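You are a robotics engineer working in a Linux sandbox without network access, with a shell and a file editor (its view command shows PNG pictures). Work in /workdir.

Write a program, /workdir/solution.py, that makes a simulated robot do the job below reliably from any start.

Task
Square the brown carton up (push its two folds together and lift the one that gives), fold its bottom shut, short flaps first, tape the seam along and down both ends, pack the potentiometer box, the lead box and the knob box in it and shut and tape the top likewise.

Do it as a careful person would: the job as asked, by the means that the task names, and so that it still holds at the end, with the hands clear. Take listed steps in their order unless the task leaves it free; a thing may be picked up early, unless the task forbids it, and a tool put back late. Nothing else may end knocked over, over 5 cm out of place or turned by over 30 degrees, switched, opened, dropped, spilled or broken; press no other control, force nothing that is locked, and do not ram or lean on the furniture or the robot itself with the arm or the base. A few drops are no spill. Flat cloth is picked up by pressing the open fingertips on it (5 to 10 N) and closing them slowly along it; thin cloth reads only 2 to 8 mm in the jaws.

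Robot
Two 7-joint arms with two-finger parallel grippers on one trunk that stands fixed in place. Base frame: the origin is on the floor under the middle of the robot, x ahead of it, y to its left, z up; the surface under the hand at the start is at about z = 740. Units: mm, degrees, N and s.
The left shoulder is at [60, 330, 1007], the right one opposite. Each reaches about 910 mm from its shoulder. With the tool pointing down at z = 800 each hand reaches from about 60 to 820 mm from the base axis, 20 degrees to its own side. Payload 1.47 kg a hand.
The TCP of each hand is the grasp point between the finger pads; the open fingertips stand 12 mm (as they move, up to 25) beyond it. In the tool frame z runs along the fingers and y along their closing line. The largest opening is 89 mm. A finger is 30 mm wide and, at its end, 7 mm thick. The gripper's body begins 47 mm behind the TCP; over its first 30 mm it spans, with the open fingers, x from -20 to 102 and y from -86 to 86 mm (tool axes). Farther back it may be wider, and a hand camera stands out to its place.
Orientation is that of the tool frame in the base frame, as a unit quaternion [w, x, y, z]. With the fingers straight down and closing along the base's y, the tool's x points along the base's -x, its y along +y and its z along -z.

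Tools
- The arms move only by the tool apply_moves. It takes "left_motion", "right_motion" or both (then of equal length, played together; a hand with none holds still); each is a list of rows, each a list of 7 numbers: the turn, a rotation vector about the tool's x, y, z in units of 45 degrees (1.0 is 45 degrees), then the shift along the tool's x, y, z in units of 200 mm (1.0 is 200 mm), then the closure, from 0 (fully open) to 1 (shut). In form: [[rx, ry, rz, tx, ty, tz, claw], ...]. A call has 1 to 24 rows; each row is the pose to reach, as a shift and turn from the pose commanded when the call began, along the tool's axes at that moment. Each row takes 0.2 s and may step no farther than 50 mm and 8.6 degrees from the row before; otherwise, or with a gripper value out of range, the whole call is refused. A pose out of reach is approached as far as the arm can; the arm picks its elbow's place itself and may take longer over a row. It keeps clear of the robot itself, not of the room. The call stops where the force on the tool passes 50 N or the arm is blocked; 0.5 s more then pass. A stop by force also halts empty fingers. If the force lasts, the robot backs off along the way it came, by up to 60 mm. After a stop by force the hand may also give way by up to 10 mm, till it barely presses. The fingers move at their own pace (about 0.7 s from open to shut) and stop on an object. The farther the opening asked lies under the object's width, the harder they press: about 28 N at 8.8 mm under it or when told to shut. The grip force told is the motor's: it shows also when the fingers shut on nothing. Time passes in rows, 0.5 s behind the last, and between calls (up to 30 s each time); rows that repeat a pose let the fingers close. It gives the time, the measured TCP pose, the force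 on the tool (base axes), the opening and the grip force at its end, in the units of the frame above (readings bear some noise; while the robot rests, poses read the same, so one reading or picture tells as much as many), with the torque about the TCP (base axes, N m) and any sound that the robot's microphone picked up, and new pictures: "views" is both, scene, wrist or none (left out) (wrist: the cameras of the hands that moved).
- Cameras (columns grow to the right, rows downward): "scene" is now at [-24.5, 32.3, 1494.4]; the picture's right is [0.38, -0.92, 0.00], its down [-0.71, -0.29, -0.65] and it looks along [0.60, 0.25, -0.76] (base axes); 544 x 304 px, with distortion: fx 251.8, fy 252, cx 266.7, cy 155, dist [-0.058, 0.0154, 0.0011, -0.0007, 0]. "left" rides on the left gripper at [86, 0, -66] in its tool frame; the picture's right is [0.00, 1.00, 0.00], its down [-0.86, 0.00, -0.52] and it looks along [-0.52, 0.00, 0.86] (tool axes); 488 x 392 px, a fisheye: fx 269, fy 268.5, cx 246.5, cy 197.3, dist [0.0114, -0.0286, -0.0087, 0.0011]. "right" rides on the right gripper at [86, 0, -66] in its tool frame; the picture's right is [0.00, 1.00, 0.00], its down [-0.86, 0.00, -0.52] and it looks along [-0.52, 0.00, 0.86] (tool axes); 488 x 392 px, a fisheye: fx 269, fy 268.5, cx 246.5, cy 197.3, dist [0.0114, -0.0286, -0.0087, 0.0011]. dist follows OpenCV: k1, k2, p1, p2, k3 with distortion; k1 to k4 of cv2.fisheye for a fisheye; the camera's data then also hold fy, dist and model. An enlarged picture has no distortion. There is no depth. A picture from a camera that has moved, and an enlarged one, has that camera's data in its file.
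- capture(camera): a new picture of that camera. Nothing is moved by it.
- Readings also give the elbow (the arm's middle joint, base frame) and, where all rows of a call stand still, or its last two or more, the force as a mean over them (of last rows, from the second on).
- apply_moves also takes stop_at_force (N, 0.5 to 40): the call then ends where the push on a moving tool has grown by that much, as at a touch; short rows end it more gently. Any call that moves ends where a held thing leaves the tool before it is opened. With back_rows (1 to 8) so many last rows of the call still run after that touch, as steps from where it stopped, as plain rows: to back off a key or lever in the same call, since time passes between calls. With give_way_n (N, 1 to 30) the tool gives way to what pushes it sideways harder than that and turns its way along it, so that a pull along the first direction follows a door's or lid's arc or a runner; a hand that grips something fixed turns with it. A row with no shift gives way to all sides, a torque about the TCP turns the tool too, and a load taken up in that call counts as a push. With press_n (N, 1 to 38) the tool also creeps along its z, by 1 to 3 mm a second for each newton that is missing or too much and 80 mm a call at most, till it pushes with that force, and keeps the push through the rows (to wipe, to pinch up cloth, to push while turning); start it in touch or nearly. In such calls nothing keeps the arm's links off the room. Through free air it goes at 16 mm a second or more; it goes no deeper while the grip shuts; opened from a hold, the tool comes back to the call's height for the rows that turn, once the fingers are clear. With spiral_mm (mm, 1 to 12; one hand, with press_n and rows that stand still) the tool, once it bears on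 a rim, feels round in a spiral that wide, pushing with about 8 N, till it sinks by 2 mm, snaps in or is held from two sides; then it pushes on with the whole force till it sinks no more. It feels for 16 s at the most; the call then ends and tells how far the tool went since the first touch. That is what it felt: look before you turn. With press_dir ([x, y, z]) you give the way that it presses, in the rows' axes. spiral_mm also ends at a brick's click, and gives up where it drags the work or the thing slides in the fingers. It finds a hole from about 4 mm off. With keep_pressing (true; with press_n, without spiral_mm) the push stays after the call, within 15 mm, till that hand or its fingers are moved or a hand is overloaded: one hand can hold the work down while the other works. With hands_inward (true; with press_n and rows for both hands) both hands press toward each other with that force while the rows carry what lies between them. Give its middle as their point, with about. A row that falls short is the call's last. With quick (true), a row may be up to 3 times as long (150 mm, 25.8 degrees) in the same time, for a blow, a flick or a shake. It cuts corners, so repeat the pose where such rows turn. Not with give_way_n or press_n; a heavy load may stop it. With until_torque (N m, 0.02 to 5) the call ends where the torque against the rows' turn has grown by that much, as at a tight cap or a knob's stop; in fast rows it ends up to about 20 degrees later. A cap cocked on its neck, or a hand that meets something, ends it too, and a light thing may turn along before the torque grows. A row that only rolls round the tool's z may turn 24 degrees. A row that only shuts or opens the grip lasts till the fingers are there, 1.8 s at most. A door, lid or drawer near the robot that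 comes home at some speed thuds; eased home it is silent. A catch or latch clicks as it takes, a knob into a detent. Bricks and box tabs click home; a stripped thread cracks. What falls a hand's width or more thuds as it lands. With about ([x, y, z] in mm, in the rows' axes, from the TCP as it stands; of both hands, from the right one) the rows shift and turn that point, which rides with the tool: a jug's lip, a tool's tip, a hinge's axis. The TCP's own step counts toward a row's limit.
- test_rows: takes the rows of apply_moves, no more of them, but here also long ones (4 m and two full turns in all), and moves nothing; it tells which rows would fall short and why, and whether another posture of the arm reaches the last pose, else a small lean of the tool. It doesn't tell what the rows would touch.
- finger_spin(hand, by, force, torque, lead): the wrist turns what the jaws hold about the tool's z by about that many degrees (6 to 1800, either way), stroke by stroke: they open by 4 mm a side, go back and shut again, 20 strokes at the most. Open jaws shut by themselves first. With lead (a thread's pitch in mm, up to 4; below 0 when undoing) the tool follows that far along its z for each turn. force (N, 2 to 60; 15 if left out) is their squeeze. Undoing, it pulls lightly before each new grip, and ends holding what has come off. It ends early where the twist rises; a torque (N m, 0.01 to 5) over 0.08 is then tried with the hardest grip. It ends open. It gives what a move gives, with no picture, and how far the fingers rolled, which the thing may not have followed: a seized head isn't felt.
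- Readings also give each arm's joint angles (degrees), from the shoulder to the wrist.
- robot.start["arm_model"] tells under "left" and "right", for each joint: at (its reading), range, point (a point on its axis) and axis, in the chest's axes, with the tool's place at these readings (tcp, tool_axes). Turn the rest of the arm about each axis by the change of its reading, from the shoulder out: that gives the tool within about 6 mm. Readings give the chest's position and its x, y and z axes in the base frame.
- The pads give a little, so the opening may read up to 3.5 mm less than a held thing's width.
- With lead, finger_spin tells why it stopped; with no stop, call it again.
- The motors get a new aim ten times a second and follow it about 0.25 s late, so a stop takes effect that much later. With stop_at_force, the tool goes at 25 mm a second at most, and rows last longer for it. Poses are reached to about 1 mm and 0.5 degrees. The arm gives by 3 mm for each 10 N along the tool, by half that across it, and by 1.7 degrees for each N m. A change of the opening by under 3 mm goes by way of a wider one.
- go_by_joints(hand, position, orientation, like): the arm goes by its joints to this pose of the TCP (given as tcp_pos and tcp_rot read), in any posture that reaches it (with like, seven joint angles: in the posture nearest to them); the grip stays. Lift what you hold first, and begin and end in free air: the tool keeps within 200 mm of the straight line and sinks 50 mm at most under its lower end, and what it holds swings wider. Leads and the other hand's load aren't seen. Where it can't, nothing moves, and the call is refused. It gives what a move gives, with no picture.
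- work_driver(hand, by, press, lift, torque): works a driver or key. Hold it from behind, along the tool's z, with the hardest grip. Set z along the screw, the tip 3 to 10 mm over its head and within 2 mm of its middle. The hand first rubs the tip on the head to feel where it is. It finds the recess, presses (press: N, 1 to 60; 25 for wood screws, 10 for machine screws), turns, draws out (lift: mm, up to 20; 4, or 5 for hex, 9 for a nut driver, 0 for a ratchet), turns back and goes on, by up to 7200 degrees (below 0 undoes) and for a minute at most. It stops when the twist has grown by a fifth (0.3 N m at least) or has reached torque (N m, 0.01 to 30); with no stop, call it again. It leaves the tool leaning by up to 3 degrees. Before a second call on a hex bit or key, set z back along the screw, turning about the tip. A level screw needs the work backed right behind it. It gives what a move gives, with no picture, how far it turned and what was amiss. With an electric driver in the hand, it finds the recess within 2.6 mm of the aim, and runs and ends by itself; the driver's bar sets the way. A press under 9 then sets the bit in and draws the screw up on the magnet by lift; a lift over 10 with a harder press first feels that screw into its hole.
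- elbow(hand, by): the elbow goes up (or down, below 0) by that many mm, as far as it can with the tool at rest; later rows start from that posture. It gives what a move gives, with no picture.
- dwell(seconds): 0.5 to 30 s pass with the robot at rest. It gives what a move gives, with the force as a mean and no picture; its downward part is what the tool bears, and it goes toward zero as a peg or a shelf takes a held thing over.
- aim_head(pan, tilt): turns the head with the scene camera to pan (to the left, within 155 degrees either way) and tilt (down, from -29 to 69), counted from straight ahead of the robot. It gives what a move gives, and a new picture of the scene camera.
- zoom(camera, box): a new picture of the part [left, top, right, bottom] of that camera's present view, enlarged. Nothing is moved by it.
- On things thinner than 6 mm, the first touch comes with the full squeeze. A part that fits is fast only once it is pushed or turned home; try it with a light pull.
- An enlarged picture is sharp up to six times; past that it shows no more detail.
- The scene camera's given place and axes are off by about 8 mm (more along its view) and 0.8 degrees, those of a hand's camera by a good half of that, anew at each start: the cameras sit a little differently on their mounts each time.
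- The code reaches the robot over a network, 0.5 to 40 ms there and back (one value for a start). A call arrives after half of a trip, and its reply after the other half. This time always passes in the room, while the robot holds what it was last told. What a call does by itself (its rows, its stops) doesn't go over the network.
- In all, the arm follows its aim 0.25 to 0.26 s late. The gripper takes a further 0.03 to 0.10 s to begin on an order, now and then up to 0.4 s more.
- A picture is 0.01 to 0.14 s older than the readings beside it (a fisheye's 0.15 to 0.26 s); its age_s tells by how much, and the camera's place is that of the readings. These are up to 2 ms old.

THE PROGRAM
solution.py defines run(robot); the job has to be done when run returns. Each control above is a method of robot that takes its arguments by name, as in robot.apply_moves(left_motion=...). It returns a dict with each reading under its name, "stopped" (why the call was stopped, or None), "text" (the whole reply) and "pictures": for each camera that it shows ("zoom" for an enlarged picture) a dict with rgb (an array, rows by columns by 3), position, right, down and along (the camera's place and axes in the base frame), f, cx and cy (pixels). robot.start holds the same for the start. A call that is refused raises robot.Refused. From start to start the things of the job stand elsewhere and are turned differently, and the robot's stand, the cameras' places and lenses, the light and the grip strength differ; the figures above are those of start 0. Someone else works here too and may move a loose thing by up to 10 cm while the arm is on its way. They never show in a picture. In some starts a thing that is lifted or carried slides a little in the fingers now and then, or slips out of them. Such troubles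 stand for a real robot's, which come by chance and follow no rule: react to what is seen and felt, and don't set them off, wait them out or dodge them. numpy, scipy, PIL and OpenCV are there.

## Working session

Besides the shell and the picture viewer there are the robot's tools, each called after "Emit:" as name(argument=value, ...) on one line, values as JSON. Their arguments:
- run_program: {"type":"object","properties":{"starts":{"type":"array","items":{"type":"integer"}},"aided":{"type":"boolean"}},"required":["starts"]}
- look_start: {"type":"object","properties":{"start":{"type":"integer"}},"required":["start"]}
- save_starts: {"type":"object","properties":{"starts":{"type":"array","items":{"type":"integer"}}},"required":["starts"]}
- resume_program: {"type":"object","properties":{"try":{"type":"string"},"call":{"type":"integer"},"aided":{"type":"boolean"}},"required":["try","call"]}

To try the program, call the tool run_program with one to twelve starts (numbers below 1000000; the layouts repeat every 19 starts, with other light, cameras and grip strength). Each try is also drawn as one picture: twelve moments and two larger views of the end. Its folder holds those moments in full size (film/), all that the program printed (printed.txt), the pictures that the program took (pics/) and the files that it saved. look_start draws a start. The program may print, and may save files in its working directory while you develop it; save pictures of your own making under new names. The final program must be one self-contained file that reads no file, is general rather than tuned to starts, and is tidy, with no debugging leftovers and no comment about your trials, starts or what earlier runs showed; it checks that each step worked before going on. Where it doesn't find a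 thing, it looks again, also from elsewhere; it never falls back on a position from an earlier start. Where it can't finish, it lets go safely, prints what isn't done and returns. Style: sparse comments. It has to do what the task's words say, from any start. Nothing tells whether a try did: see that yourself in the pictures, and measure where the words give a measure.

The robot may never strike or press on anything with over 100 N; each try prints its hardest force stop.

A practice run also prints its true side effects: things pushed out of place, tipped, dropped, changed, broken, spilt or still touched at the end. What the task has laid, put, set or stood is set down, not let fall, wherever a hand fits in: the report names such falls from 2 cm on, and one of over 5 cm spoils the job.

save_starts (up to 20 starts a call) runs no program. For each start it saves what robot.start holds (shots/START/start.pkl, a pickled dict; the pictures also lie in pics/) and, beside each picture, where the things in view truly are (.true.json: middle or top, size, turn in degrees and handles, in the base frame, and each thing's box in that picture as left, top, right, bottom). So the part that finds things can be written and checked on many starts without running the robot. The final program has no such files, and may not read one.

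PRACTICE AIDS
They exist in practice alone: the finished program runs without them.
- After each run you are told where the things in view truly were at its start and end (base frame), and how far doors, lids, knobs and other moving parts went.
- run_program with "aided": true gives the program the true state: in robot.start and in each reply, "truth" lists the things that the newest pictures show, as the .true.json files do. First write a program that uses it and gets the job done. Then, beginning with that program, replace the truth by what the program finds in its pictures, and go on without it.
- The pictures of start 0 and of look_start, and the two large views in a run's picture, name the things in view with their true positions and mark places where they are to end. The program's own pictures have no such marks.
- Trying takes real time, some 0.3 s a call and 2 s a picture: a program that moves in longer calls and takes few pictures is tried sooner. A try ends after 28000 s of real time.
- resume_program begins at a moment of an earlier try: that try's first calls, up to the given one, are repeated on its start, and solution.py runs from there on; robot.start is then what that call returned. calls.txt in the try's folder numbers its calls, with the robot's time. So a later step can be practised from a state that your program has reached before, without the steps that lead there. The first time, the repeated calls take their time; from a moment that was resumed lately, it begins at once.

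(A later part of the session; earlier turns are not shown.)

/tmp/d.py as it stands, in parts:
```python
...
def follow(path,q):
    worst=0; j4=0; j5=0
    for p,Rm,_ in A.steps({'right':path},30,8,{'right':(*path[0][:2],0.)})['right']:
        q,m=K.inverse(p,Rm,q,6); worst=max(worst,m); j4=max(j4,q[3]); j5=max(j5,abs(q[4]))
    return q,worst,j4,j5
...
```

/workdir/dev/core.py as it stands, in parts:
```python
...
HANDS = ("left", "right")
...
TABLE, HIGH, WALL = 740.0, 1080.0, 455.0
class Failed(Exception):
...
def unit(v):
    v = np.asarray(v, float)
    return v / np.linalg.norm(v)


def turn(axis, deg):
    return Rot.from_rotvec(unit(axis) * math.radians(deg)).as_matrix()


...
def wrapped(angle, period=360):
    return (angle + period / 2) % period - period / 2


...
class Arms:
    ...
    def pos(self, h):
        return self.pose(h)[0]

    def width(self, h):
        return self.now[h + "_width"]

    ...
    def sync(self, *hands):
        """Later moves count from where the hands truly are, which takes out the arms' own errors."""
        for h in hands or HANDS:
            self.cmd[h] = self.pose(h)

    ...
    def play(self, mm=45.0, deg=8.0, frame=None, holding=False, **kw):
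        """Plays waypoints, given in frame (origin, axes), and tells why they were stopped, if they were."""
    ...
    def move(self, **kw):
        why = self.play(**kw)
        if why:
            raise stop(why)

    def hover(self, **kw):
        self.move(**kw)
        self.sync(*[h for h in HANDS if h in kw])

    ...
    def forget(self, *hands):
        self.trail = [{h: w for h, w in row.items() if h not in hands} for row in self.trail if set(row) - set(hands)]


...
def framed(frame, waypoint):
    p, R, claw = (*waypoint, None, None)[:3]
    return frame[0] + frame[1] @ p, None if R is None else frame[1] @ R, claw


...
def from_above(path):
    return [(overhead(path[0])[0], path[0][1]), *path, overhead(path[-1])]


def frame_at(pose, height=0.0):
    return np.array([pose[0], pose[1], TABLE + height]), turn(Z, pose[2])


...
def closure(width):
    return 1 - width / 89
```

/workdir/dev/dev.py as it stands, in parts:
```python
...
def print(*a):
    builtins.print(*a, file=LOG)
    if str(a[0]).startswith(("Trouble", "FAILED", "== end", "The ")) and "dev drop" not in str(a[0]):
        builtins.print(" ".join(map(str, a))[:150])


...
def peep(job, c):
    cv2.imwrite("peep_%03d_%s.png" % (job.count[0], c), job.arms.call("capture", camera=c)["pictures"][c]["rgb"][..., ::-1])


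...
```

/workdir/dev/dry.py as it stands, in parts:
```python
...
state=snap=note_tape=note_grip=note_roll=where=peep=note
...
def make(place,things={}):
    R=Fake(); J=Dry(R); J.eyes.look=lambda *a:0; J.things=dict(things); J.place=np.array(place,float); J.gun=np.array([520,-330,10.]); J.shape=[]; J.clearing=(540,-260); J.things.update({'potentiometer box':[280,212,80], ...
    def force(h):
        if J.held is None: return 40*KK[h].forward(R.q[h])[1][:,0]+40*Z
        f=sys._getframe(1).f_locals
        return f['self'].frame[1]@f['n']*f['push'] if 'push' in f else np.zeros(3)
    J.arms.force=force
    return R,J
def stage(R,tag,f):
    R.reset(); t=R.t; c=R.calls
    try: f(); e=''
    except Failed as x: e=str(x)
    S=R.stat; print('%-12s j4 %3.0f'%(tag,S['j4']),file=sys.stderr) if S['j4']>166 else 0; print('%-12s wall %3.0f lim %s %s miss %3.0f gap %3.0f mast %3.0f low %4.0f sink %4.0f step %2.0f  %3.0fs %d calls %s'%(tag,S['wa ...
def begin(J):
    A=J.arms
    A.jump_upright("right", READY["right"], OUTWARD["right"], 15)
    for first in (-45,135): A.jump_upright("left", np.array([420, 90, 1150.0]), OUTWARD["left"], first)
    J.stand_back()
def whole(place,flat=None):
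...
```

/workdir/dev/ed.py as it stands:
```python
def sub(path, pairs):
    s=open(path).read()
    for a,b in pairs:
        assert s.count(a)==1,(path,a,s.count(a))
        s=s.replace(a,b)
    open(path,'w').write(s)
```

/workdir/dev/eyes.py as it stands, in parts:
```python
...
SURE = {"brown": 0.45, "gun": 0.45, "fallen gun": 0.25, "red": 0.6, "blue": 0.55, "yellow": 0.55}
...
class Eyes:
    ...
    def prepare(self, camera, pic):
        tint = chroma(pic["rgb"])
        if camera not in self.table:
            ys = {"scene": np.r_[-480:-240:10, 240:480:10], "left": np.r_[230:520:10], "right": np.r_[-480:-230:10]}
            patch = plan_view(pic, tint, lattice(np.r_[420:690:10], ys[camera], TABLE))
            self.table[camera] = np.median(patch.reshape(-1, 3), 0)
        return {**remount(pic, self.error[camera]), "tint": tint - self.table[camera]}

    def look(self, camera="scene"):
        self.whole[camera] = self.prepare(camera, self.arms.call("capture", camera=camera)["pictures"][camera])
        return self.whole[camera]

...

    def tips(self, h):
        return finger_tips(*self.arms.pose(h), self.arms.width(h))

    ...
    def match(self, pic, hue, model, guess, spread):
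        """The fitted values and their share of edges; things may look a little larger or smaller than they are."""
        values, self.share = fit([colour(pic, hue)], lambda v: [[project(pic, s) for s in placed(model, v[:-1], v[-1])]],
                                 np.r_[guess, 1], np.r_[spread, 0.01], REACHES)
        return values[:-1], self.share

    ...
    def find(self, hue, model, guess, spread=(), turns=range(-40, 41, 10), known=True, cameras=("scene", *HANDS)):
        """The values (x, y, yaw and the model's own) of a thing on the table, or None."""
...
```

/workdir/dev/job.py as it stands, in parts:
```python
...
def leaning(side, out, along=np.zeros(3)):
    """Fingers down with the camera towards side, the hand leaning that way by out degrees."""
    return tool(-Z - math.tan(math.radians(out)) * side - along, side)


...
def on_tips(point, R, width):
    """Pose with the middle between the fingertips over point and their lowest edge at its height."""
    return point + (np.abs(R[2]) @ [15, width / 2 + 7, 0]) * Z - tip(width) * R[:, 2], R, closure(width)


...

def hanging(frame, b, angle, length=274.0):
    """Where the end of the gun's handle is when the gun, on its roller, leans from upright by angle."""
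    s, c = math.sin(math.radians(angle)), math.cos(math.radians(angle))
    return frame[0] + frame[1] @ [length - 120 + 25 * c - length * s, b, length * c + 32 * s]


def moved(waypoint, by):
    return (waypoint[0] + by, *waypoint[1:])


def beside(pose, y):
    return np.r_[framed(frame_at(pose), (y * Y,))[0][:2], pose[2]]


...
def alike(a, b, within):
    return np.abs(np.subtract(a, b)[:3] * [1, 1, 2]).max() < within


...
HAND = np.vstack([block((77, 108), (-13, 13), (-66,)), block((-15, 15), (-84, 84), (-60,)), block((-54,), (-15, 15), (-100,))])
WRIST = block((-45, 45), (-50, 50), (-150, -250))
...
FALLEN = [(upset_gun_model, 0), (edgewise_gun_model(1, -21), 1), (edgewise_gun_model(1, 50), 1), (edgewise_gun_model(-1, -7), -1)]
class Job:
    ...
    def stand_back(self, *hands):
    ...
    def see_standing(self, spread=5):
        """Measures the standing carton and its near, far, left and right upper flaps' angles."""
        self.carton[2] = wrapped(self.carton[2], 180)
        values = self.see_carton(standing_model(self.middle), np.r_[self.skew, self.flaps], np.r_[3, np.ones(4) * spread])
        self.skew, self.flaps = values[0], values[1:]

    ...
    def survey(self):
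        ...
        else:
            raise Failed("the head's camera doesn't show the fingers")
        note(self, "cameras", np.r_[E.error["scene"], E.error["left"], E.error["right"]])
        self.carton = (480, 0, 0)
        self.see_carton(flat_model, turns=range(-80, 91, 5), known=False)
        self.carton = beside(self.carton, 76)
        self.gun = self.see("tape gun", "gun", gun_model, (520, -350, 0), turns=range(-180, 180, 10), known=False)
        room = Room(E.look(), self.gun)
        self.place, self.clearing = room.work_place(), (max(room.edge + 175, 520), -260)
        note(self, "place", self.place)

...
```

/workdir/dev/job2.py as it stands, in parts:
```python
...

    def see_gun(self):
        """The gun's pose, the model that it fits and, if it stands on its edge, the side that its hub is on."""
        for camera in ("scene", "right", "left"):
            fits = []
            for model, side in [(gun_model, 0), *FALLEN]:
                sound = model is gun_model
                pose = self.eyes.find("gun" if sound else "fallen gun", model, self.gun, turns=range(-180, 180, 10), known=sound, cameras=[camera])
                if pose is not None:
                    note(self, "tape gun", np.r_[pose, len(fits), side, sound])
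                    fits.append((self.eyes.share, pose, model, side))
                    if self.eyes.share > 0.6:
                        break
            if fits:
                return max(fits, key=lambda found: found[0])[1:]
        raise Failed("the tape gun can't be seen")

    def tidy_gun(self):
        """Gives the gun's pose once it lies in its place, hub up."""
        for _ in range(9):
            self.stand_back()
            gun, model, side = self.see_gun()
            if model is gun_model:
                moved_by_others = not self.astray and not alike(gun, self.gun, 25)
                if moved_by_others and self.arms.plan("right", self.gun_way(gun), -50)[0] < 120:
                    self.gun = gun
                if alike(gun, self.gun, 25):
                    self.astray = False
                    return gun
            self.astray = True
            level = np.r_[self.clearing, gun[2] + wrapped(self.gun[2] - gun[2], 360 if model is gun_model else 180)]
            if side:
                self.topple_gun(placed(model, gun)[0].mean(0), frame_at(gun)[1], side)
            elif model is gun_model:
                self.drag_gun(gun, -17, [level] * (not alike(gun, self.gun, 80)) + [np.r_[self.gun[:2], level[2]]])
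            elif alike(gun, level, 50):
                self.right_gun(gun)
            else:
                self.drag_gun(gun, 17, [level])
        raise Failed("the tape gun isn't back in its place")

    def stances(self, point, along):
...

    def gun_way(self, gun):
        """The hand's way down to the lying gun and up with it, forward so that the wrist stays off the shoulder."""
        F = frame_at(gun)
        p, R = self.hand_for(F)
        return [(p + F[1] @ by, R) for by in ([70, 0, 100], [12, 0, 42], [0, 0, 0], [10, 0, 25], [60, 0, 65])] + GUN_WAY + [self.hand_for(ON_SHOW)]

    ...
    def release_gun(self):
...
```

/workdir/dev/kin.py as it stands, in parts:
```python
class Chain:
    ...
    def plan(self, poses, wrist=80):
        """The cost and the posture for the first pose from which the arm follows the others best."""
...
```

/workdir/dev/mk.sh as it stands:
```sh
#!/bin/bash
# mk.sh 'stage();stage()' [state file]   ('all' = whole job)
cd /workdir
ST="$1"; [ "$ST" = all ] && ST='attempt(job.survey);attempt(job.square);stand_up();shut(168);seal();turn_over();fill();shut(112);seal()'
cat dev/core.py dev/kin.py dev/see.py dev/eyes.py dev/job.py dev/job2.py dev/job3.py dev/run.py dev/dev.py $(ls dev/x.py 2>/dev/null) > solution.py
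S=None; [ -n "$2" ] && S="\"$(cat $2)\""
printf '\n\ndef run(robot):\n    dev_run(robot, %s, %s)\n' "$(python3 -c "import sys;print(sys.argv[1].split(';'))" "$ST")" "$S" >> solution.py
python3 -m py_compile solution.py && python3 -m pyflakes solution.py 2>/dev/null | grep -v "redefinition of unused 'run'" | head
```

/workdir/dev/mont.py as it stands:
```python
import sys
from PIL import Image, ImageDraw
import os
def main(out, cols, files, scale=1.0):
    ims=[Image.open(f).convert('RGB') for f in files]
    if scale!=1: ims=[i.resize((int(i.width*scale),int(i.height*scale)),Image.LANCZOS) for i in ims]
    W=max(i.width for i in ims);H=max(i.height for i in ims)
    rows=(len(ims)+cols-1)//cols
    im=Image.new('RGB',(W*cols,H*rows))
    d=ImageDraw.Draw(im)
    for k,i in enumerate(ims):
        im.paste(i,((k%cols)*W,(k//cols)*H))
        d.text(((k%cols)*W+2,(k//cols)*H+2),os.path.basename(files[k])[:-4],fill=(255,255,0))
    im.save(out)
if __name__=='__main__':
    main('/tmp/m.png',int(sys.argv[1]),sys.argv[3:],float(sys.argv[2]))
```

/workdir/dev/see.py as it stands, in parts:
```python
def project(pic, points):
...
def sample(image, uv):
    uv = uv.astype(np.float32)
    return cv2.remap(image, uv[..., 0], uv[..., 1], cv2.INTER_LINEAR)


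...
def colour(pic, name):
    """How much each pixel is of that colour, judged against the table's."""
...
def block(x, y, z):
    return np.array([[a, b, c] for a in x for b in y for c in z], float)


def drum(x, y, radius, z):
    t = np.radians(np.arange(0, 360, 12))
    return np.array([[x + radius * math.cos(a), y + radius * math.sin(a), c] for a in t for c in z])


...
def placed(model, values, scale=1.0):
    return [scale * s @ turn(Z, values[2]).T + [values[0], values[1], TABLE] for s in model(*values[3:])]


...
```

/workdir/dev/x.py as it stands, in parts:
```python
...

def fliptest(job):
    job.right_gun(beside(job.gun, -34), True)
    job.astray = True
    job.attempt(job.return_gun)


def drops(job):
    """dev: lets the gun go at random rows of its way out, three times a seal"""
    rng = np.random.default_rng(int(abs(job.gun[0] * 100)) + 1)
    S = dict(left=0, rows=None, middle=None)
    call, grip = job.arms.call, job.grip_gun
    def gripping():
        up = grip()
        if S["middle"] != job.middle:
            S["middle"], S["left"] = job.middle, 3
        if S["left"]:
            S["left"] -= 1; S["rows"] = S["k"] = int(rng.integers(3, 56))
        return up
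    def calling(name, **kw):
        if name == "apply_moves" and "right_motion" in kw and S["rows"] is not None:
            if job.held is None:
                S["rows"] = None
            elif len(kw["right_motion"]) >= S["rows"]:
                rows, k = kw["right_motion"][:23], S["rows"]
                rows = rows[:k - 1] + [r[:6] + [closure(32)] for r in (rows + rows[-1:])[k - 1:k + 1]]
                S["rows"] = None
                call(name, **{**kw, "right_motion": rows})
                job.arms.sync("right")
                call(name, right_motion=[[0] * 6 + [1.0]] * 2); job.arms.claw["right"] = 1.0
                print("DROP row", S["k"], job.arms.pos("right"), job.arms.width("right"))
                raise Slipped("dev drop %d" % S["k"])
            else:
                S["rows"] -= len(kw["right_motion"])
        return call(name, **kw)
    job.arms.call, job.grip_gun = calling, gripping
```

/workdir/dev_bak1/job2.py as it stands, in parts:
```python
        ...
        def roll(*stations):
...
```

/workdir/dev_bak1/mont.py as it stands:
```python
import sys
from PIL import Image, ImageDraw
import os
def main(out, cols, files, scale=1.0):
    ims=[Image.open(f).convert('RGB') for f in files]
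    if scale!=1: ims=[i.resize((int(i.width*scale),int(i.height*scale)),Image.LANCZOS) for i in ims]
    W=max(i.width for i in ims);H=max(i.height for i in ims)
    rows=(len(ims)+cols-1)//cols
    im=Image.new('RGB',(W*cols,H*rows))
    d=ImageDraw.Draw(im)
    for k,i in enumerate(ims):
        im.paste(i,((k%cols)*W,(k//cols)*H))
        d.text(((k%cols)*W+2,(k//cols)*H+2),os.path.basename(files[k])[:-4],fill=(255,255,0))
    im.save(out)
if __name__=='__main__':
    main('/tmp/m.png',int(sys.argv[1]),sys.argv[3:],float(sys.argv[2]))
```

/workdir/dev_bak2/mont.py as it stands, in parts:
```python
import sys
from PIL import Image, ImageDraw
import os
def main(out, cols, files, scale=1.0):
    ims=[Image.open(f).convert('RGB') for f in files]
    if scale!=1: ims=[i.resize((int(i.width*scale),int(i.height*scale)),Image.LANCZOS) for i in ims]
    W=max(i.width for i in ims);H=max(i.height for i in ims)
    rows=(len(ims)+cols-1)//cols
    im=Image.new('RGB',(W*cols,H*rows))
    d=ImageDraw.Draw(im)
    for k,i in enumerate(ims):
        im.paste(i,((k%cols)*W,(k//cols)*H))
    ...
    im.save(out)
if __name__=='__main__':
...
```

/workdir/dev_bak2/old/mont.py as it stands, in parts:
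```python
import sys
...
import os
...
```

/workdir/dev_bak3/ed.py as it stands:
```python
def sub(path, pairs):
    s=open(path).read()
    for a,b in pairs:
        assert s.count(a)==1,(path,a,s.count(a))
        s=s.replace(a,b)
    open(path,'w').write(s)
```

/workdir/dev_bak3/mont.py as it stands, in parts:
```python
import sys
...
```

```bash
cd /workdir
cat > /tmp/l.py <<'E'
import sys,re,glob
for f in sorted(glob.glob('/workdir/runs/%s*/log.txt'%sys.argv[1])):
    print(f.split('/')[-2]); last='';out=[];n=0
    L=open(f).read().split('\n')
    for l in L:
        s=None
        if l.startswith('DROP'): s='\n  '+re.sub(r'\.\d+','',l)[:36]
        elif l.startswith('tape gun'):
            m=re.match(r'tape gun \[(.*?)\](?: true \[(.*?)\] (\S+))?.*\[(0\.\d+)\]$',l); v=eval(m.group(1))
            if len(v)>3: s='%s(%d,%d,%d)%s'%('U' if v[5] else {0:'P',1:'E',-1:'R'}[int(v[4])],v[0],v[1],v[2],m.group(4)[1:])+(' T(%s;%s)'%(m.group(2).replace('.0','').replace(' ',''),m.group(3)[:-2]) if m.group(2) and m.group(2)!=last else ''); last=m.group(2) or last
        elif l.startswith('reach'): s='>'+l[6]
        elif l.startswith('right gun'): s='FLIP'+l[15:l.index(']')]
        elif 'dragged' in l: s='drag'
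        elif 'slipped' in l: s='SLIP'
        elif l.startswith('Trouble') and 'dev drop' not in l:
            s='!'+l[9:][-26:] if 'stopped' not in l else '!'+l[40:85]; n+=1
        elif l.startswith('=='): n=0
        if s and n<3: out.append(s)
    print('  '+' '.join(out))
E
python3 /tmp/l.py 059
```

```text
059_start11
  U(569,-366,0).64 
  DROP row 48 [ 570.  -117 1152] 0 P(654,-133,-96).32 !tape gun lies out of reach P(654,-133,-96).31 !tape gun lies out of reach P(655,-134,-95).32
059_start13
  U(431,-369,22).73 
  DROP row 24 [ 516 -319 1015. ] 0 P(465,-173,-11).44 >r drag P(519,-258,21).37 FLIP[39.2, -178.3 P(326,-435,10).25 >r !row 6 (right hand): the force on the tool cha P(253,-452,-162).34 >r drag P(240,-458,-159).29 >r drag P(240,-457,-158).29 >r drag P(252,-448,-159).29 >r drag P(251,-448,-159).29 >r drag P(252,-446,-158).34 >r drag P(252,-446,-158).34 >r drag P(251,-446,-158).29 >r drag P(252,-446,-158).34 >r drag !un isn't back in its place
059_start14
  U(577,-297,-1).60 E(560,-293,11).28 
  DROP row 49 [ 570  -65 1155] 0 P(759,-252,-175).31 >r drag P(521,-257,-180).37 FLIP[15236.5, -1.2 ! hand can't reach its work P(521,-257,-180).37 FLIP[15237.2, -1.2 ! hand can't reach its work P(521,-257,-180).38 FLIP[15236.9, -1.2
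059_start15
  U(526,-418,20).66 
  DROP row 39 [ 501 -258 1077] 0 P(695,-368,-125).31 >r drag P(513,-259,-156).28 FLIP[26.0, -3.0 !the tape gun can't be seen !the tape gun can't be seen
059_start16
  U(596,-377,5).70 
  DROP row 51 [ 604  -45 1155] 0 P(804,-128,-91).40 >r drag P(517,-266,-169).33 FLIP[1033.0, -5.8 ! hand can't reach its work P(517,-266,-169).32 FLIP[1031.8, -5.7 ! hand can't reach its work P(517,-266,-169).33 FLIP[1034.1, -5.8
059_start17
  U(498,-321,10).58 E(499,-285,-62).26 
  DROP row 11 [ 533 -328  899] 0 U(569,-379,-7).63 >r drag U(499,-323,10).59 E(500,-286,-62).26 U(499,-323,10).61 
  DROP row 26 [ 506 -313.  1021. ] 0 P(609,-74,-25).45 !tape gun lies out of reach P(609,-74,-25).45 !tape gun lies out of reach P(609,-74,-25).45
059_start18
  U(702,-377,29).79 
  DROP row 14 [ 536 -331  880] 0 E(583,-338,13).30 R(581,-335,16).71 >r P(532,-323,-145).30 T(564,-287,786;35) E(542,-263,47).26 R(563,-285,35).61 >r E(575,48,-10).25 T(531,-247,786;54) R(530,-245,54).42 >r E(574,48,-10).27 T(486,-219,786;74) R(485,-217,73).45 >r E(444,-210,88).28 T(441,-208,786;91) E(573,48,-9).26 R(440,-205,91).41 >r E(575,48,-10).25 !tape gun lies out of reach E(575,48,-10).25 !tape gun lies out of reach E(574,48,-10).26
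059_start2
  U(498,-273,10).52 E(490,-267,24).26 E(500,-239,-59).26 
  DROP row 42 [ 498 -232 1104. ] 0 U(700,-152,153).46 >r !row 11 (right hand): the force on the tool ch U(701,-152,153).48 >r drag U(501,-271,7).47 E(496,-266,22).26 U(501,-271,7).60 
  DROP row 54 [ 638   52 1141] 0 E(776,159,-90).36 !tape gun lies out of reach E(776,159,-90).36
059_start3
  U(448,-371,10).65 
  DROP row 13 [ 530 -332  913] 0 U(576,-342,0).66 >r drag U(448,-368,10).65 U(448,-368,10).67 
  DROP row 16 [ 528 -332  960] 0 U(533,-370,6).64 >r drag U(447,-369,10).64 U(447,-369,10).65 
  DROP row 17 [ 521 -327  982. ] 0 P(481,-92,8).30 >r drag P(518,-258,8).33 FLIP[46.7, -178.0 U(462,-365,10).62 U(462,-365,10).67 U(449,-370,10).65 U(449,-370,10).65 !row 11 (right hand): the held thing left the  U(545,-344,10).68 >r drag U(448,-368,10).65 U(448,-368,10).65 
  DROP row 41 [ 501 -238 1096] 0 !the tape gun can't be seen
059_start5
  U(487,-409,10).66 
  DROP row 9 [ 540 -330  849] 0 U(566,-347,24).72 >r drag U(486,-406,10).66 U(486,-406,10).65 
  DROP row 48 [ 554 -138 1141] 0 P(677,-293,-173).37 >r drag P(522,-257,-167).31 FLIP[25.6, -2.1 !row 17 (right hand): the force on the tool pa E(437,-555,90).28 E(438,-502,-77).30 >r E(376,-515,-78).31 >r !the tape gun can't be seen
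059_start8
  U(506,-337,-9).56 E(491,-332,3).27 
  DROP row 4 [ 484 -350  825] 0 U(513,-337,-6).57 E(499,-327,9).30 U(514,-337,-6).62 
  DROP row 30 [ 503 -301 1026] 0 P(620,-267,-94).52 >r drag P(525,-258,-8).39 FLIP[33.5, 179.3 SLIP !the tape gun can't be seen !the tape gun can't be seen
059_start9
  U(594,-339,25).70 
  DROP row 23 [ 516 -324 1014] 0 E(569,32,-8).27 !tape gun lies out of reach E(569,32,-8).26 !tape gun lies out of reach E(569,32,-8).28
```

```bash
cd /workdir; for s in 3 13 15 5 8; do echo "-- $s"; grep -A6 "^right gun cost" runs/059_start$s/log.txt | cut -c1-150 | sed 's/l e\[.*w[0-9]* r e/r e/' | head -7; done; ls runs/059_start{3,13,15,5,8}/peep*scene*; python3 dev/mont.py 2 1.5 $(ls runs/059_start{3,13,15,5}/peep*scene*)
```

```text
-- 3
right gun cost [46.7, -178.0] [0.02]
  pinched t=423 r e[-3, -2, -1] F[0.4, -0.1, -0.3] w22
  hanging t=441 r e[-5, -2, 1] F[0.8, 0.5, -3.6] w22
  touched 287 t=443 r e[0, 0, 0] F[0.5, -0.5, -0.9] w22
  laid t=455 r e[0, 0, 0] F[-0.5, 0.4, -0.2] w22
tape gun [462.2, -365.5, 10.2, 0.0, 0.0, 1.0] [0.62]
carton [510.4, 55.0, 7.8, -2.4, 90.0, 89.9, 43.7, 35.1] true [510.   55.5 866. ] front [517. -21.] yaw 8.0 bbf=43 bw=93 fbf=39 lbf=95 lw=87 rbf=100 rw
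-- 13
right gun cost [39.2, -178.3] [0.03]
  pinched t=341 r e[0, -1, 3] F[-0.2, 0.9, 0.5] w22
  hanging t=358 r e[0, -1, 4] F[-0.4, 0.3, -4.1] w22
  touched 272 t=362 r e[0, 0, 0] F[0.4, 0.0, -2.0] w22
  laid t=371 r e[0, 0, 0] F[0.7, -2.6, -4.4] w22
tape gun [326.6, -435.1, 10.7, 0.0, 0.0, 0.0] [0.25]
reach right [12.0, 0.0, 0.0, -10.0] [0.08]
-- 15
right gun cost [26.0, -3.0] [0.09]
  pinched t=324 r e[-2, 0, -1] F[1.4, -0.6, -1.0] w22
  hanging t=341 r e[-3, 0, 0] F[0.0, -0.6, -4.0] w22
  touched 292 t=342 r e[0, 0, 0] F[-0.7, -0.4, -2.5] w22
  laid t=356 r e[0, -1, 0] F[-0.3, -0.1, -2.0] w22
Trouble: the tape gun can't be seen
    at tape:1392 lay_tape:1339 tidy_gun:1160 see_gun:1154 call 350
-- 5
right gun cost [25.6, -2.1] [0.05]
  pinched t=403 r e[0, 0, 0] F[0.8, -0.8, 0.9] w22
  hanging t=419 r e[0, 0, 0] F[-0.6, 0.0, -4.4] w22
  touched 295 t=420 r e[0, 0, 0] F[0.5, 0.5, -3.0] w22
Trouble: a move was stopped: stopped in row 17 (right hand): the force on the tool passed its limit at 62 N (the readings are from after the stop); th
    at tape:1392 lay_tape:1339 tidy_gun:1175 right_gun:1256 move:189 call 273
  trouble t=435 r e[0, 0, 0] F[-0.9, -0.1, -0.1] w89
-- 8
right gun cost [33.5, 179.3] [0.03]
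  pinched t=344 r e[0, 0, 2] F[-1.7, 0.1, 0.0] w22
The tape gun slipped.
Trouble: the tape gun can't be seen
    at tape:1392 lay_tape:1339 tidy_gun:1160 see_gun:1154 call 371
  trouble t=363 r e[0, 0, 0] F[-0.1, -0.2, -0.1] w89
    hands in carton's frame [-67. 237. 480.] [ -62. -303.  480.]
runs/059_start13/peep_1062_scene.png
runs/059_start13/peep_235_scene.png
runs/059_start15/peep_262_scene.png
runs/059_start3/peep_285_scene.png
runs/059_start5/peep_267_scene.pngls: cannot access 'runs/059_start8/peep*scene*': No such file or directory
```

View /tmp/m.png

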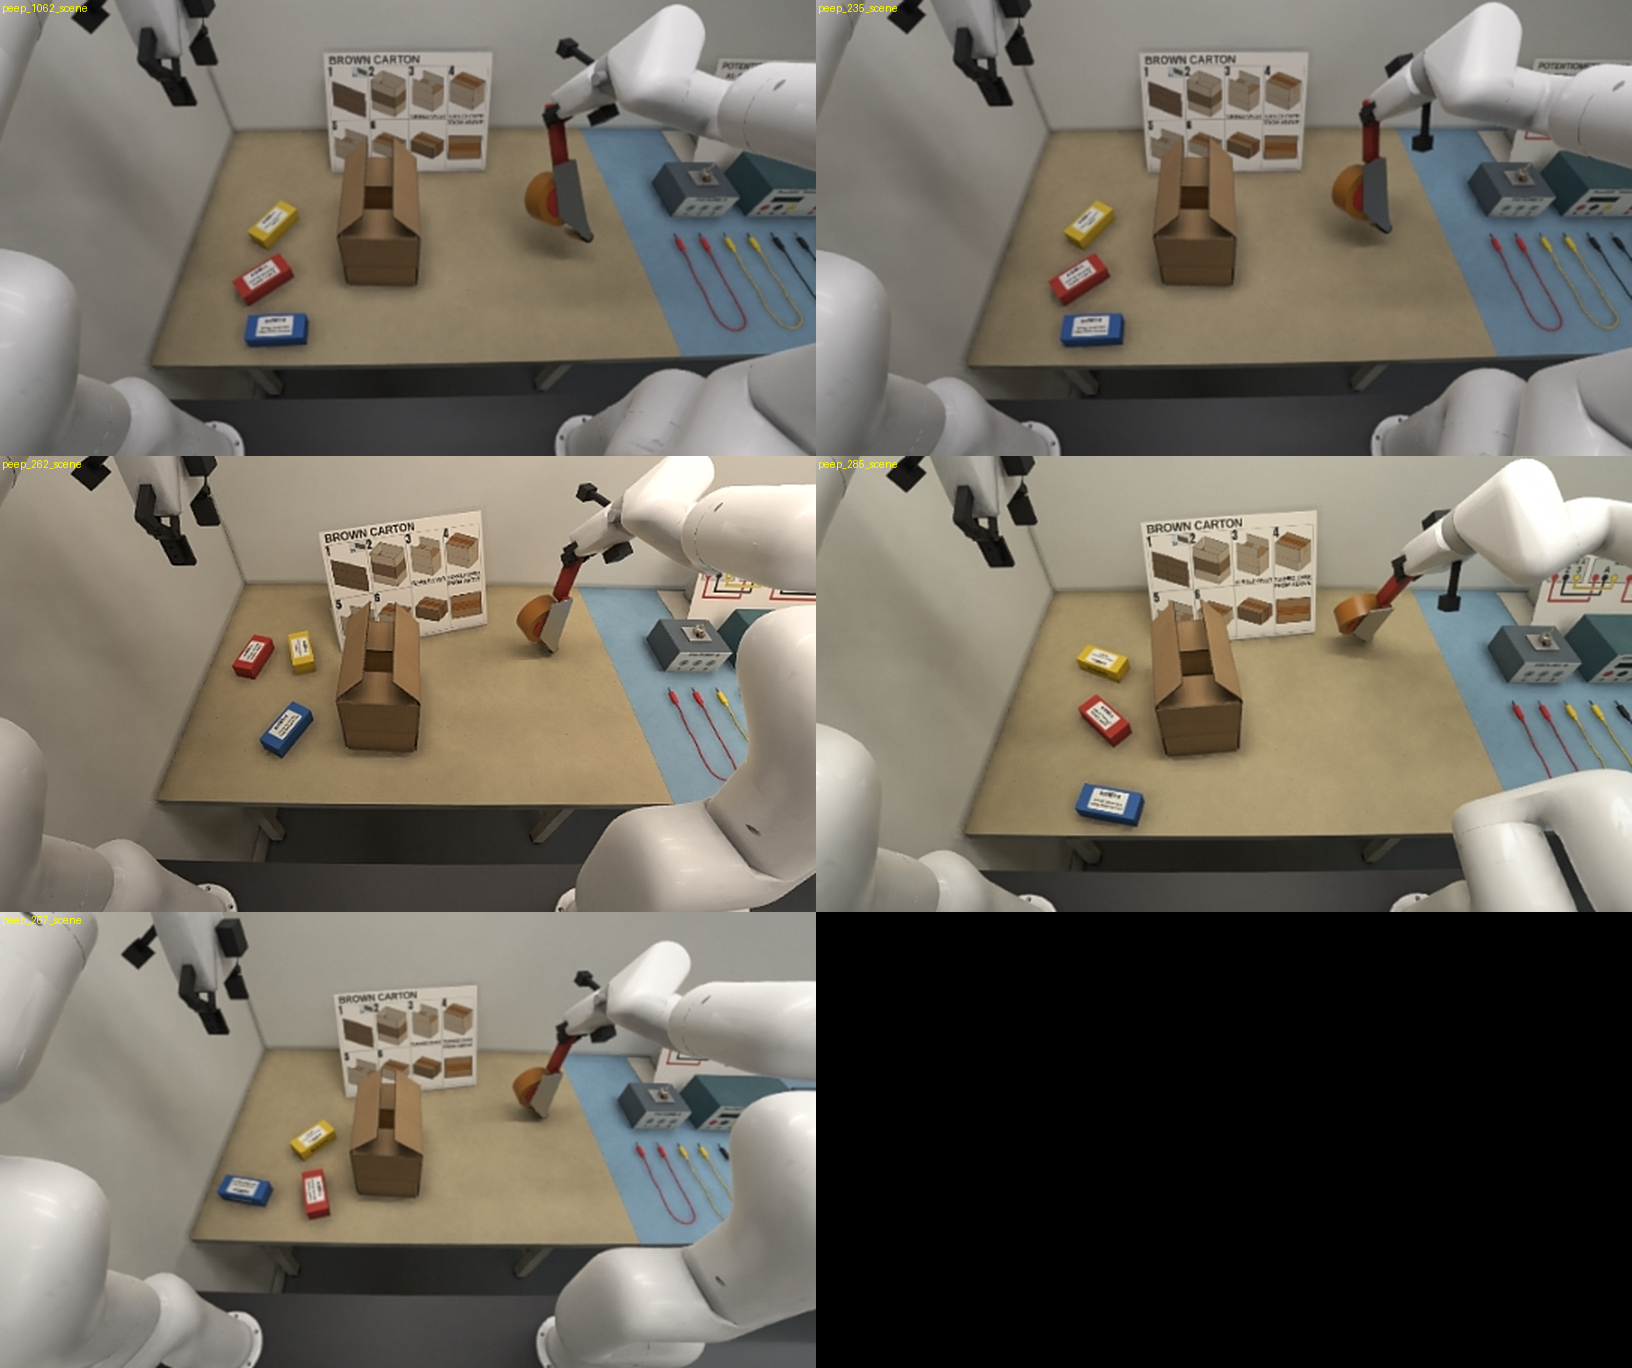

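```bash
cd /workdir; python3 - <<'E'
import sys; sys.path.insert(0,'dev')
from ed import sub
s=open('dev/job2.py').read()
i=s.index('    def see_gun(self):'); j=s.index('    def gun_way(self, gun):')
s=s[:i]+'''    def see_gun(self):
        """The gun's pose, the model that it fits and, if it stands on its edge, the side that its hub is on."""
        E = self.eyes
        for camera in ("scene", "right", "left"):
            fits = []
            for model, side in [(gun_model, 0), *FALLEN]:
                sound = model is gun_model
                pose = E.find("gun" if sound else "fallen gun", model, self.gun, turns=range(-180, 180, 10), known=sound, cameras=[camera])
                if pose is not None and E.shows("red", placed(model, pose)[1].mean(0), camera):
                    note(self, "tape gun", np.r_[pose, len(fits), side, sound])
                    fits.append((E.share, pose, model, side))
                    if E.share > SURE["gun"]:
                        break
            if fits:
                return max(fits, key=lambda found: found[0])[1:]
        raise Failed("the tape gun can't be seen")

    def tidy_gun(self):
        """Gives the gun's pose once it lies in its place, hub up."""
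        for _ in range(10):
            self.stand_back()
            gun, model, side = self.see_gun()
            if model is gun_model:
                moved_by_others = not self.astray and not alike(gun, self.gun, 25)
                if moved_by_others and self.arms.plan("right", self.gun_way(gun), -50)[0] < 120:
                    self.gun = gun
                if alike(gun, self.gun, 25):
                    self.astray = False
                    return gun
            self.astray = True
            self.see_standing()
            if side:
                self.topple_gun(placed(model, gun)[0].mean(0), frame_at(gun)[1], side)
            elif model is gun_model:
                self.drag_gun(gun, -17, self.gun)
            elif alike(gun, self.clearing, 30):
                self.right_gun(gun)
            else:
                self.drag_gun(gun, 17, self.clearing)
        raise Failed("the tape gun isn't back in its place")

    def stances(self, point, along):
        """Hands and tool axes for closing across a direction at a point, the upright ones first."""
        away = unit(point - frame_at(self.carton, point[2] - TABLE)[0])
        for lean, h, camera in itertools.product((0, 15, 30, -15), HANDS[::-1], (along, -along)):
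            inward = unit((self.arms.chain[h].point[0] - point) * [1, 1, 0])
            yield h, leaning(camera, 0, math.tan(math.radians(lean)) * (inward if lean > 0 else -away))

    def pinch_gun(self, ways):
        """Of the (hand, waypoints from a grip on), takes the first that the arm follows well and clear of the carton,
        and shuts the hand at its grip."""
        A, F = self.arms, frame_at(self.carton)
        for h, (grip, *way) in ways:
            path = [moved(grip, 150 * Z), grip, *way]
            hand = (np.vstack([np.r_[HAND * [1, 0.85, 1], WRIST] @ w[1].T + w[0] for w in path]) - F[0]) @ F[1]
            gap = (np.abs(hand) - [114, 80, self.middle + 105]).max(1).min()
            if gap > 0 and hand[:, 2].min() > 35 and A.plan(h, from_above(path))[0] < 150:
                note(self, "reach " + h, np.r_[len(way), grip[1][:, 2] * 10])
                A.prepare(h, from_above(path))
                A.hover(**{h: [path[0], moved(grip, 60 * Z)]})
                A.move(**{h: [grip]}, mm=5, stop_at_force=10)
                A.move(**{h: [(*grip[:2], 1.0)] * 2})
                state(self, "pinched")
                return h, [w[:2] for w in way]
        raise Failed("the tape gun lies out of reach")

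    def topple_gun(self, roll, axes, side):
        """Takes a gun that stands on its edge by the top of its roll and tips it over, if it can be onto its plate."""
        def tipping(R, hub):
            grip, edge = on_tips(roll + 14 * Z, R, 89), np.r_[roll[:2], TABLE] - 27 * hub
            way = [framed((edge, turn(np.cross(hub, Z), a)), moved(grip, -edge)) for a in range(0, 46, 9)]
            return way + [moved(way[-1], -60 * way[-1][1][:, 2]), (way[-1][0] + 160 * Z, R)]
        h, way = self.pinch_gun((h, tipping(R, s * axes[:, 1])) for s in (side, -side) for h, R in self.stances(roll, axes[:, 0]))
        self.arms.play(**{h: way[:-2]}, stop_at_force=15)
        self.arms.forget(h)
        self.arms.move(**{h: [(None, None, 0.0)] * 3 + way[-2:]}, mm=10)

    def drag_gun(self, gun, b, goal):
        """Slides the gun by its handle, which lies at b, out from the carton and towards a pose, as far as a hand can follow."""
        A, (origin, axes), yaw = self.arms, frame_at(gun), gun[2] + wrapped(goal[2] - gun[2])
        leftmost = origin[1] + (block((-153, 155), (-62, 62), (0,)) @ axes[1]).max()
        clear = gun - max(leftmost - self.carton[1] + 100, 0) * Y * (gun[1] > goal[1] + 40)
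        via = self.clearing if abs(yaw - gun[2]) > 30 else goal
        stops = [gun, clear, np.r_[via[:2], gun[2]], np.r_[via[:2], yaw], np.r_[goal[:2], yaw]]
        frames = [frame_at(pose) for p, q in zip(stops, stops[1:]) for pose in np.linspace(p, q, 1 + math.ceil(np.abs((q - p) * [1, 1, 2]).max() / 25))[1:]]

        def slide(a, R, share):
            grip = on_tips(np.array([a, b, 10.0]), axes.T @ R, 55)
            way = [framed(frame, moved(grip, 3 * Z)) for frame in frames[:math.ceil(share * len(frames))]]
            return [framed((origin, axes), grip), *way, moved(way[-1], 120 * Z)]
        h, way = self.pinch_gun((h, slide(a, R, share)) for share in (1, 0.65, 0.4, 0.2)
                                for h, R in self.stances(origin, axes[:, 0]) for a in (-85, -130, -56))
        if A.width(h) > 15:
            A.play(**{h: way[:-1]}, stop_at_force=15, holding=True)
        state(self, "dragged")
        A.forget(h)
        A.move(**{h: [(None, None, closure(55))] * 3 + [(A.cmd[h][0] + 120 * Z,)]}, mm=20)

    def right_gun(self, gun):
        """Rolls an upset gun sideways just over the table, well past its edge, so that it settles on its plate."""
        A, axes = self.arms, frame_at(gun)[1]
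        above, near, grip = self.gun_way(beside(gun, 34))[:3]
        parts = np.vstack([drum(90, -26, 56, (-29, 29)), drum(197, 34, 14, (-29, 29)), block((-98,), (-11, 11), (-15, 15))])

        def rolled(t, up):
            Q = turn(Y, 30 * t) @ turn(X, 135 * t)
            return np.r_[grip[0][:2], TABLE + up - (parts @ Q[2]).min()], axes @ Q @ axes.T @ grip[1]
        way = [rolled(t, 15) for t in np.linspace(0, 1, 16)]
        off = [moved(way[-1], axes @ by) for by in ([-25, -45, -8], [-40, -110, 0], [40, -110, 110])]
        A.prepare("right", [above, grip, *way, *off], wrist=-50)
        A.hover(right=[(*near, closure(60))])
        A.move(right=[grip], mm=5, stop_at_force=10)
        A.move(right=[(*grip, 1.0)] * 2)
        state(self, "right gun pinched")
        try:
            if abs(A.width("right") - 22) < 4:
                A.move(right=way, mm=10, deg=5, holding=True, stop_at_force=25)
                state(self, "rolled"); peep(self, "scene")
                A.play(right=[rolled(1, -12)], mm=3, stop_at_force=3, holding=True)
                state(self, "touched %.0f" % (A.pos("right") - way[-1][0])[2])
                A.move(right=[(None, None, 0.0)] * 3 + off[:2], mm=8)
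                peep(self, "scene")
                A.move(right=off[2:])
        finally:
            A.forget("right")
            self.release_gun()

'''+s[j:]
open('dev/job2.py','w').write(s)
s=open('dev/job.py').read()
i=s.index('def hanging('); j=s.index('def moved(')
s=s[:i]+s[j:]
s=s.replace('(max(room.edge + 175, 520), -260)','np.array([max(room.edge + 175, 550), -270, 0.0])')
s=s.replace("    return np.abs(np.subtract(a, b)[:3] * [1, 1, 2]).max() < within","    return max(abs(a[0] - b[0]), abs(a[1] - b[1]), 2 * abs(wrapped(a[2] - b[2]))) < within")
open('dev/job.py','w').write(s)
sub('dev/eyes.py',[('''    def tips(self, h):''','''    def shows(self, hue, point, camera):
        """Whether the camera's last whole picture has that colour at a point."""
        pic = self.whole[camera]
        return sample(colour(pic, hue), project(pic, point + 6 * drum(0, 0, 1, (0,)))[None]).mean() > 0.3

    def tips(self, h):''')])
sub('dev/dry.py',[("J.clearing=(540,-260)","J.clearing=np.array([550,-270,0.])")])
E
cat > /tmp/e.py <<'E'
import sys; sys.argv=['x','17','','v']
exec(open('/workdir/dev/dry.py').read().split("if __name__")[0])
import time
R,J=make((515,35)); J.carton=np.array([515,35,0.]); begin(J)
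def note(j,tag,v): 
    if 'reach' in tag: print('     ',tag,v)
for g in [(550,-270,0),(530,-290,-12),(530,-250,12),(605,-270,0)]:
    stage(R,'right %s'%(g,),lambda:(J.right_gun(np.array(g,float)),J.stand_back()))
VERBOSE=False
for g in [(654,-133,-96),(672,7,-104),(759,-252,-175),(804,-128,-91),(481,-92,8),(400,-300,170)]:
    t=time.time(); stage(R,'drag %s'%(g,),lambda:(J.drag_gun(np.array(g,float),17,J.clearing),J.stand_back())); print('      %.0fs'%(time.time()-t))
for g,k in [((581,-335,16),3),((780,-300,0),1),((600,-250,-90),1),((450,-200,90),2)]:
    m,side=FALLEN[k]; t=time.time(); stage(R,'topple %s'%(g,),lambda:(J.topple_gun(placed(m,g)[0].mean(0),frame_at(g)[1],side),J.stand_back())); print('      %.0fs'%(time.time()-t))
E
python3 /tmp/e.py 2>&1 | cut -c1-220
```

```text
right (530, -290, -12) j4 169
      {'wall': 541} jump from [-34. -24.  10. 121.   4.  83. 155.] ['go_by_joints', 'flag'] l [ 420.   90. 1150.] [-45. -20.  63.  93.  18.  95. 109.]
   cost 254 r [  0.  11.  21. 151.  34. -33. -18.] ['stage', 'right_gun', 'prepare']
right (550, -270, 0) wall   0 lim 99 416 miss   1 gap 999 mast 335 low  798 sink  873 step  9   28s 11 calls 
   cost 297 r [  0.  13.  27. 148.  58. -39. -27.] ['stage', 'right_gun', 'prepare']
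right (530, -290, -12) wall   0 lim 99 603 miss   1 gap 999 mast 321 low  811 sink  873 step  9   27s 11 calls 
   cost 247 r [  0.   7.  12. 158.   2. -33.  -3.] ['stage', 'right_gun', 'prepare']
right (530, -250, 12) wall   0 lim 99 708 miss   1 gap 999 mast 337 low  779 sink  873 step 10   28s 11 calls 
   cost 249 r [ 20.  17.  -4. 141.  24. -27. -10.] ['stage', 'right_gun', 'prepare']
right (605, -270, 0) wall   0 lim 99 616 miss   1 gap 999 mast 338 low  783 sink  873 step  9   28s 11 calls 
      reach right [ 18.   0.   0. -10.]
drag (654, -133, -96) wall   0 lim 99 446 miss   1 gap 269 mast 324 low 1019 sink 1080 step  7   22s 9 calls 
      1s
drag (672, 7, -104) wall   0 lim 99 99 miss   0 gap 999 mast 999 low 9999 sink 9999 step  0    0s 0 calls the tape gun lies out of reach
      27s
      reach right [ 24.   3.   0. -10.]
drag (759, -252, -175) wall   0 lim 99 722 miss   1 gap 999 mast 332 low  994 sink 1039 step 16   24s 9 calls 
      8s
      reach right [24.  5.  1. -9.]
drag (804, -128, -91) wall   0 lim 99 438 miss   0 gap 242 mast 318 low  964 sink  994 step 14   23s 9 calls 
      17s
      reach right [ 10.   0.   0. -10.]
drag (481, -92, 8) wall   0 lim 99 428 miss   0 gap 264 mast 340 low 1018 sink 1080 step 11   18s 8 calls 
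      2s
      reach right [ 21.   0.   0. -10.]
drag (400, -300, 170) wall   0 lim 99 112 miss   1 gap 999 mast 294 low 1018 sink 1054 step 27   23s 9 calls 
      2s
      reach right [  7.   3.   0. -10.]
topple (581, -335, 16) wall   0 lim 99 456 miss   0 gap 999 mast 321 low 1021 sink 1080 step 15   20s 9 calls 
      1s
      reach right [  7.   3.   0. -10.]
topple (780, -300, 0) wall   0 lim 99 437 miss  12 gap 999 mast 340 low  991 sink 1080 step 24   21s 8 calls 
      4s
      reach right [  7.   0.   0. -10.]
topple (600, -250, -90) wall   0 lim 99 415 miss   1 gap 999 mast 258 low  937 sink 1080 step 23   20s 8 calls 
      1s
      reach right [  7.   0.   0. -10.]
topple (450, -200, 90) wall   0 lim 99 441 miss   1 gap 999 mast 330 low 1043 sink 1080 step 11   20s 8 calls 
      1s
```

```bash
cd /workdir; python3 - <<'E'
import sys; sys.path.insert(0,'dev')
from ed import sub
sub('dev/job2.py',[('turn(Y, 30 * t) @ turn(X, 135 * t)','turn(Y, 36 * t) @ turn(X, 128 * t)'),('[-25, -45, -8]','[-25, -45, 0]')])
s=open('dev/x.py').read()
i=s.index('def fliptest'); j=s.index('def drops')
s=s[:i]+'''def lost(job):
    job.astray = True; job.clearing = np.array([max(job.clearing[0], 550), -270, 0.0]); job.arms.sync(); job.eyes.look()
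    job.arms.claw = {h: closure(job.arms.width(h)) for h in HANDS}


'''+s[j:]
open('dev/x.py','w').write(s)
E
sed -i 's/^VERBOSE=False/sys.exit()/' /tmp/e.py; python3 /tmp/e.py 2>&1 | grep ^right | cut -c1-120; grep -m2 -B2 -A1 "can't reach" runs/059_start16/log.txt | cut -c1-160; ls runs/059_start16/state*; dev/mk.sh 'lost(job);tidy_gun()' runs/059_start16/state_5_seal.txt
```

```text
right (530, -290, -12) j4 171
right (530, -250, 12) j4 167
right (550, -270, 0) wall   0 lim 99 705 miss   1 gap 999 mast 336 low  825 sink  873 step 10   28s 11 calls 
right (530, -290, -12) wall   0 lim 99 707 miss   1 gap 999 mast 321 low  844 sink  873 step 10   28s 11 calls 
right (530, -250, 12) wall   0 lim 99 413 miss   1 gap 999 mast 340 low  894 sink  873 step 10   28s 11 calls 
right (605, -270, 0) wall   0 lim 99 701 miss   1 gap 999 mast 316 low  813 sink  873 step  8   28s 11 calls 
tape gun [517.1, -266.1, -169.3, 0.0, 0.0, 0.0] [0.33]
right gun cost [1033.0, -5.8] [0.06]
Trouble: the right hand can't reach its work
    at tape:1392 lay_tape:1339 tidy_gun:1175 right_gun:1243 prepare:127 call 228
--
tape gun [517.1, -266.1, -169.3, 0.0, 0.0, 0.0] [0.32]
right gun cost [1031.8, -5.7] [0.07]
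Trouble: the right hand can't reach its work
    at tape:1392 lay_tape:1339 tidy_gun:1175 right_gun:1243 prepare:127 call 250
runs/059_start16/state_0_survey.txt
runs/059_start16/state_1_drops.txt
runs/059_start16/state_2_square.txt
runs/059_start16/state_3_stand_up.txt
runs/059_start16/state_4_shut168.txt
runs/059_start16/state_5_seal.txt
```

Emit:
resume_program(try="059_start16", call=228, aided=true)

```text
start 16: the program ran to its end; ended at 391 s after 30 calls; force stops 0; side effects: none; picture: runs/060_start16/film.png
truly, at the start (base frame, mm): brown carton middle [554.0, -17.0, 742.0], turned -75.0 degrees; potentiometer box middle [438.0, 361.0, 760.0], turned 174.0 degrees; brown carton inside top [511.0, -29.0, 818.0], turned -75.0 degrees; lead box middle [489.0, 243.0, 760.0], turned -81.0 degrees; knob box middle [660.0, 322.0, 760.0], turned -27.0 degrees; brown carton left wall middle [545.0, 17.0, 748.0], turned to 2.0 degrees (shut 90.0, open 0.0); brown carton left bottom flap middle [463.0, -5.0, 748.0], turned to 0.0 degrees (shut 90.0, open 0.0); brown carton front bottom flap middle [469.0, -40.0, 742.0], turned to 0.0 degrees (shut 90.0, open 0.0); brown carton left top flap middle [628.0, 38.0, 748.0], turned to 0.0 degrees (shut 90.0, open 0.0); brown carton front top flap middle [640.0, 5.0, 742.0], turned to 0.0 degrees (shut 90.0, open 0.0); brown carton back wall middle [593.0, -162.0, 751.0], turned to 178.0 degrees (shut 90.0, open 0.0); brown carton back bottom flap middle [507.0, -185.0, 751.0], turned to 0.0 degrees (shut 90.0, open 0.0); brown carton back top flap middle [679.0, -139.0, 751.0], turned to 0.0 degrees (shut 90.0, open 0.0)
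truly, at the end (base frame, mm): brown carton middle [512.0, -40.0, 866.0], turned 2.0 degrees; potentiometer box middle [438.0, 361.0, 760.0], turned 174.0 degrees; brown carton inside top [509.0, 37.0, 911.0], turned 2.0 degrees; lead box middle [489.0, 243.0, 760.0], turned -81.0 degrees; knob box middle [660.0, 322.0, 760.0], turned -27.0 degrees; brown carton back bottom flap middle [513.0, 84.0, 940.0], turned to 53.0 degrees (shut 90.0, open 0.0); brown carton front bottom flap middle [511.0, -10.0, 941.0], turned to 52.1 degrees (shut 90.0, open 0.0); brown carton left bottom flap middle [439.0, 32.0, 912.0], turned to 91.9 degrees (shut 90.0, open 0.0); brown carton back wall middle [512.0, 114.0, 866.0], turned to 92.6 degrees (shut 90.0, open 0.0); brown carton right bottom flap middle [586.0, 42.0, 906.0], turned to 100.2 degrees (shut 90.0, open 0.0); brown carton left wall middle [400.0, 33.0, 866.0], turned to 87.4 degrees (shut 90.0, open 0.0)
truly, parts that move: brown carton left wall turns from 90 (shut) to 0 (open) degrees: 2 at the start, 2 to 135 on the way, 87.4 at the end; brown carton left bottom flap turns from 90 (shut) to 0 (open) degrees: 0 at the start, 0 to 159 on the way, 91.9 at the end; brown carton front bottom flap turns from 90 (shut) to 0 (open) degrees: 0 at the start, 0 to 89.2 on the way, 52.1 at the end; brown carton left top flap turns from 90 (shut) to 0 (open) degrees: 0 at the start, 0 to 0 on the way, -0 at the end; brown carton front top flap turns from 90 (shut) to 0 (open) degrees: 0 at the start, -1.3 to 0.8 on the way, 0.7 at the end; brown carton back wall turns from 90 (shut) to 0 (open) degrees: 178 at the start, 45 to 178 on the way, 92.6 at the end; brown carton back bottom flap turns from 90 (shut) to 0 (open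) degrees: 0 at the start, 0 to 90.5 on the way, 53 at the end; brown carton back top flap turns from 90 (shut) to 0 (open) degrees: 0 at the start, -0.6 to 0.6 on the way, 0.5 at the end
FAILED ['File "<string>", line 1, in <module>', 'File "solution.py", line 1173, in tidy_gun', 'File "solution.py", line 1229, in drag_gun', 'File "sol
```

```bash
cd /workdir; cut -c1-200 runs/060_start16/log.txt; tail -c 300 runs/060_start16/printed.txt; python3 dev/mont.py 3 1 $(ls runs/060_start16/pics/*scene.png | tail -1) $(ls runs/060_start16/fit* | tail -5)
```

```text
== 0_lost: call 152 t=360
== 1_tidy_gun: call 153 t=360
tape gun [683.1, -24.8, -128.6, 0.0, 0.0, 1.0] [0.55]
carton [512.4, 36.6, 2.3, -2.5, 90.0, 90.0, 43.0, 42.4] true [512.  37. 866.] front [512. -40.] yaw 2.0 bbf=53 bw=93 fbf=52 lbf=92 lw=87 rbf=100 [0.72]
FAILED ['File "<string>", line 1, in <module>', 'File "solution.py", line 1173, in tidy_gun', 'File "solution.py", line 1229, in drag_gun', 'File "solution.py", line 1203, in pinch_gun'] <run_path>.Fa
  failed t=360 l e[0, 0, 0] F[-0.2, 0.4, -0.8] w89 r e[0, 0, 0] F[0.5, -0.7, -0.3] w89
[ 125.9   15.2 -130.6   83.6   12.1  106.3   87.7] [ 15.1  -9.   -5.4  84.3  -0.7 104.5  99.6]
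FAILED ['File "<string>", line 1, in <module>', 'File "solution.py", line 1173, in tidy_gun', 'File "solution.py", line 1229, in drag_gun', 'File "sol
```

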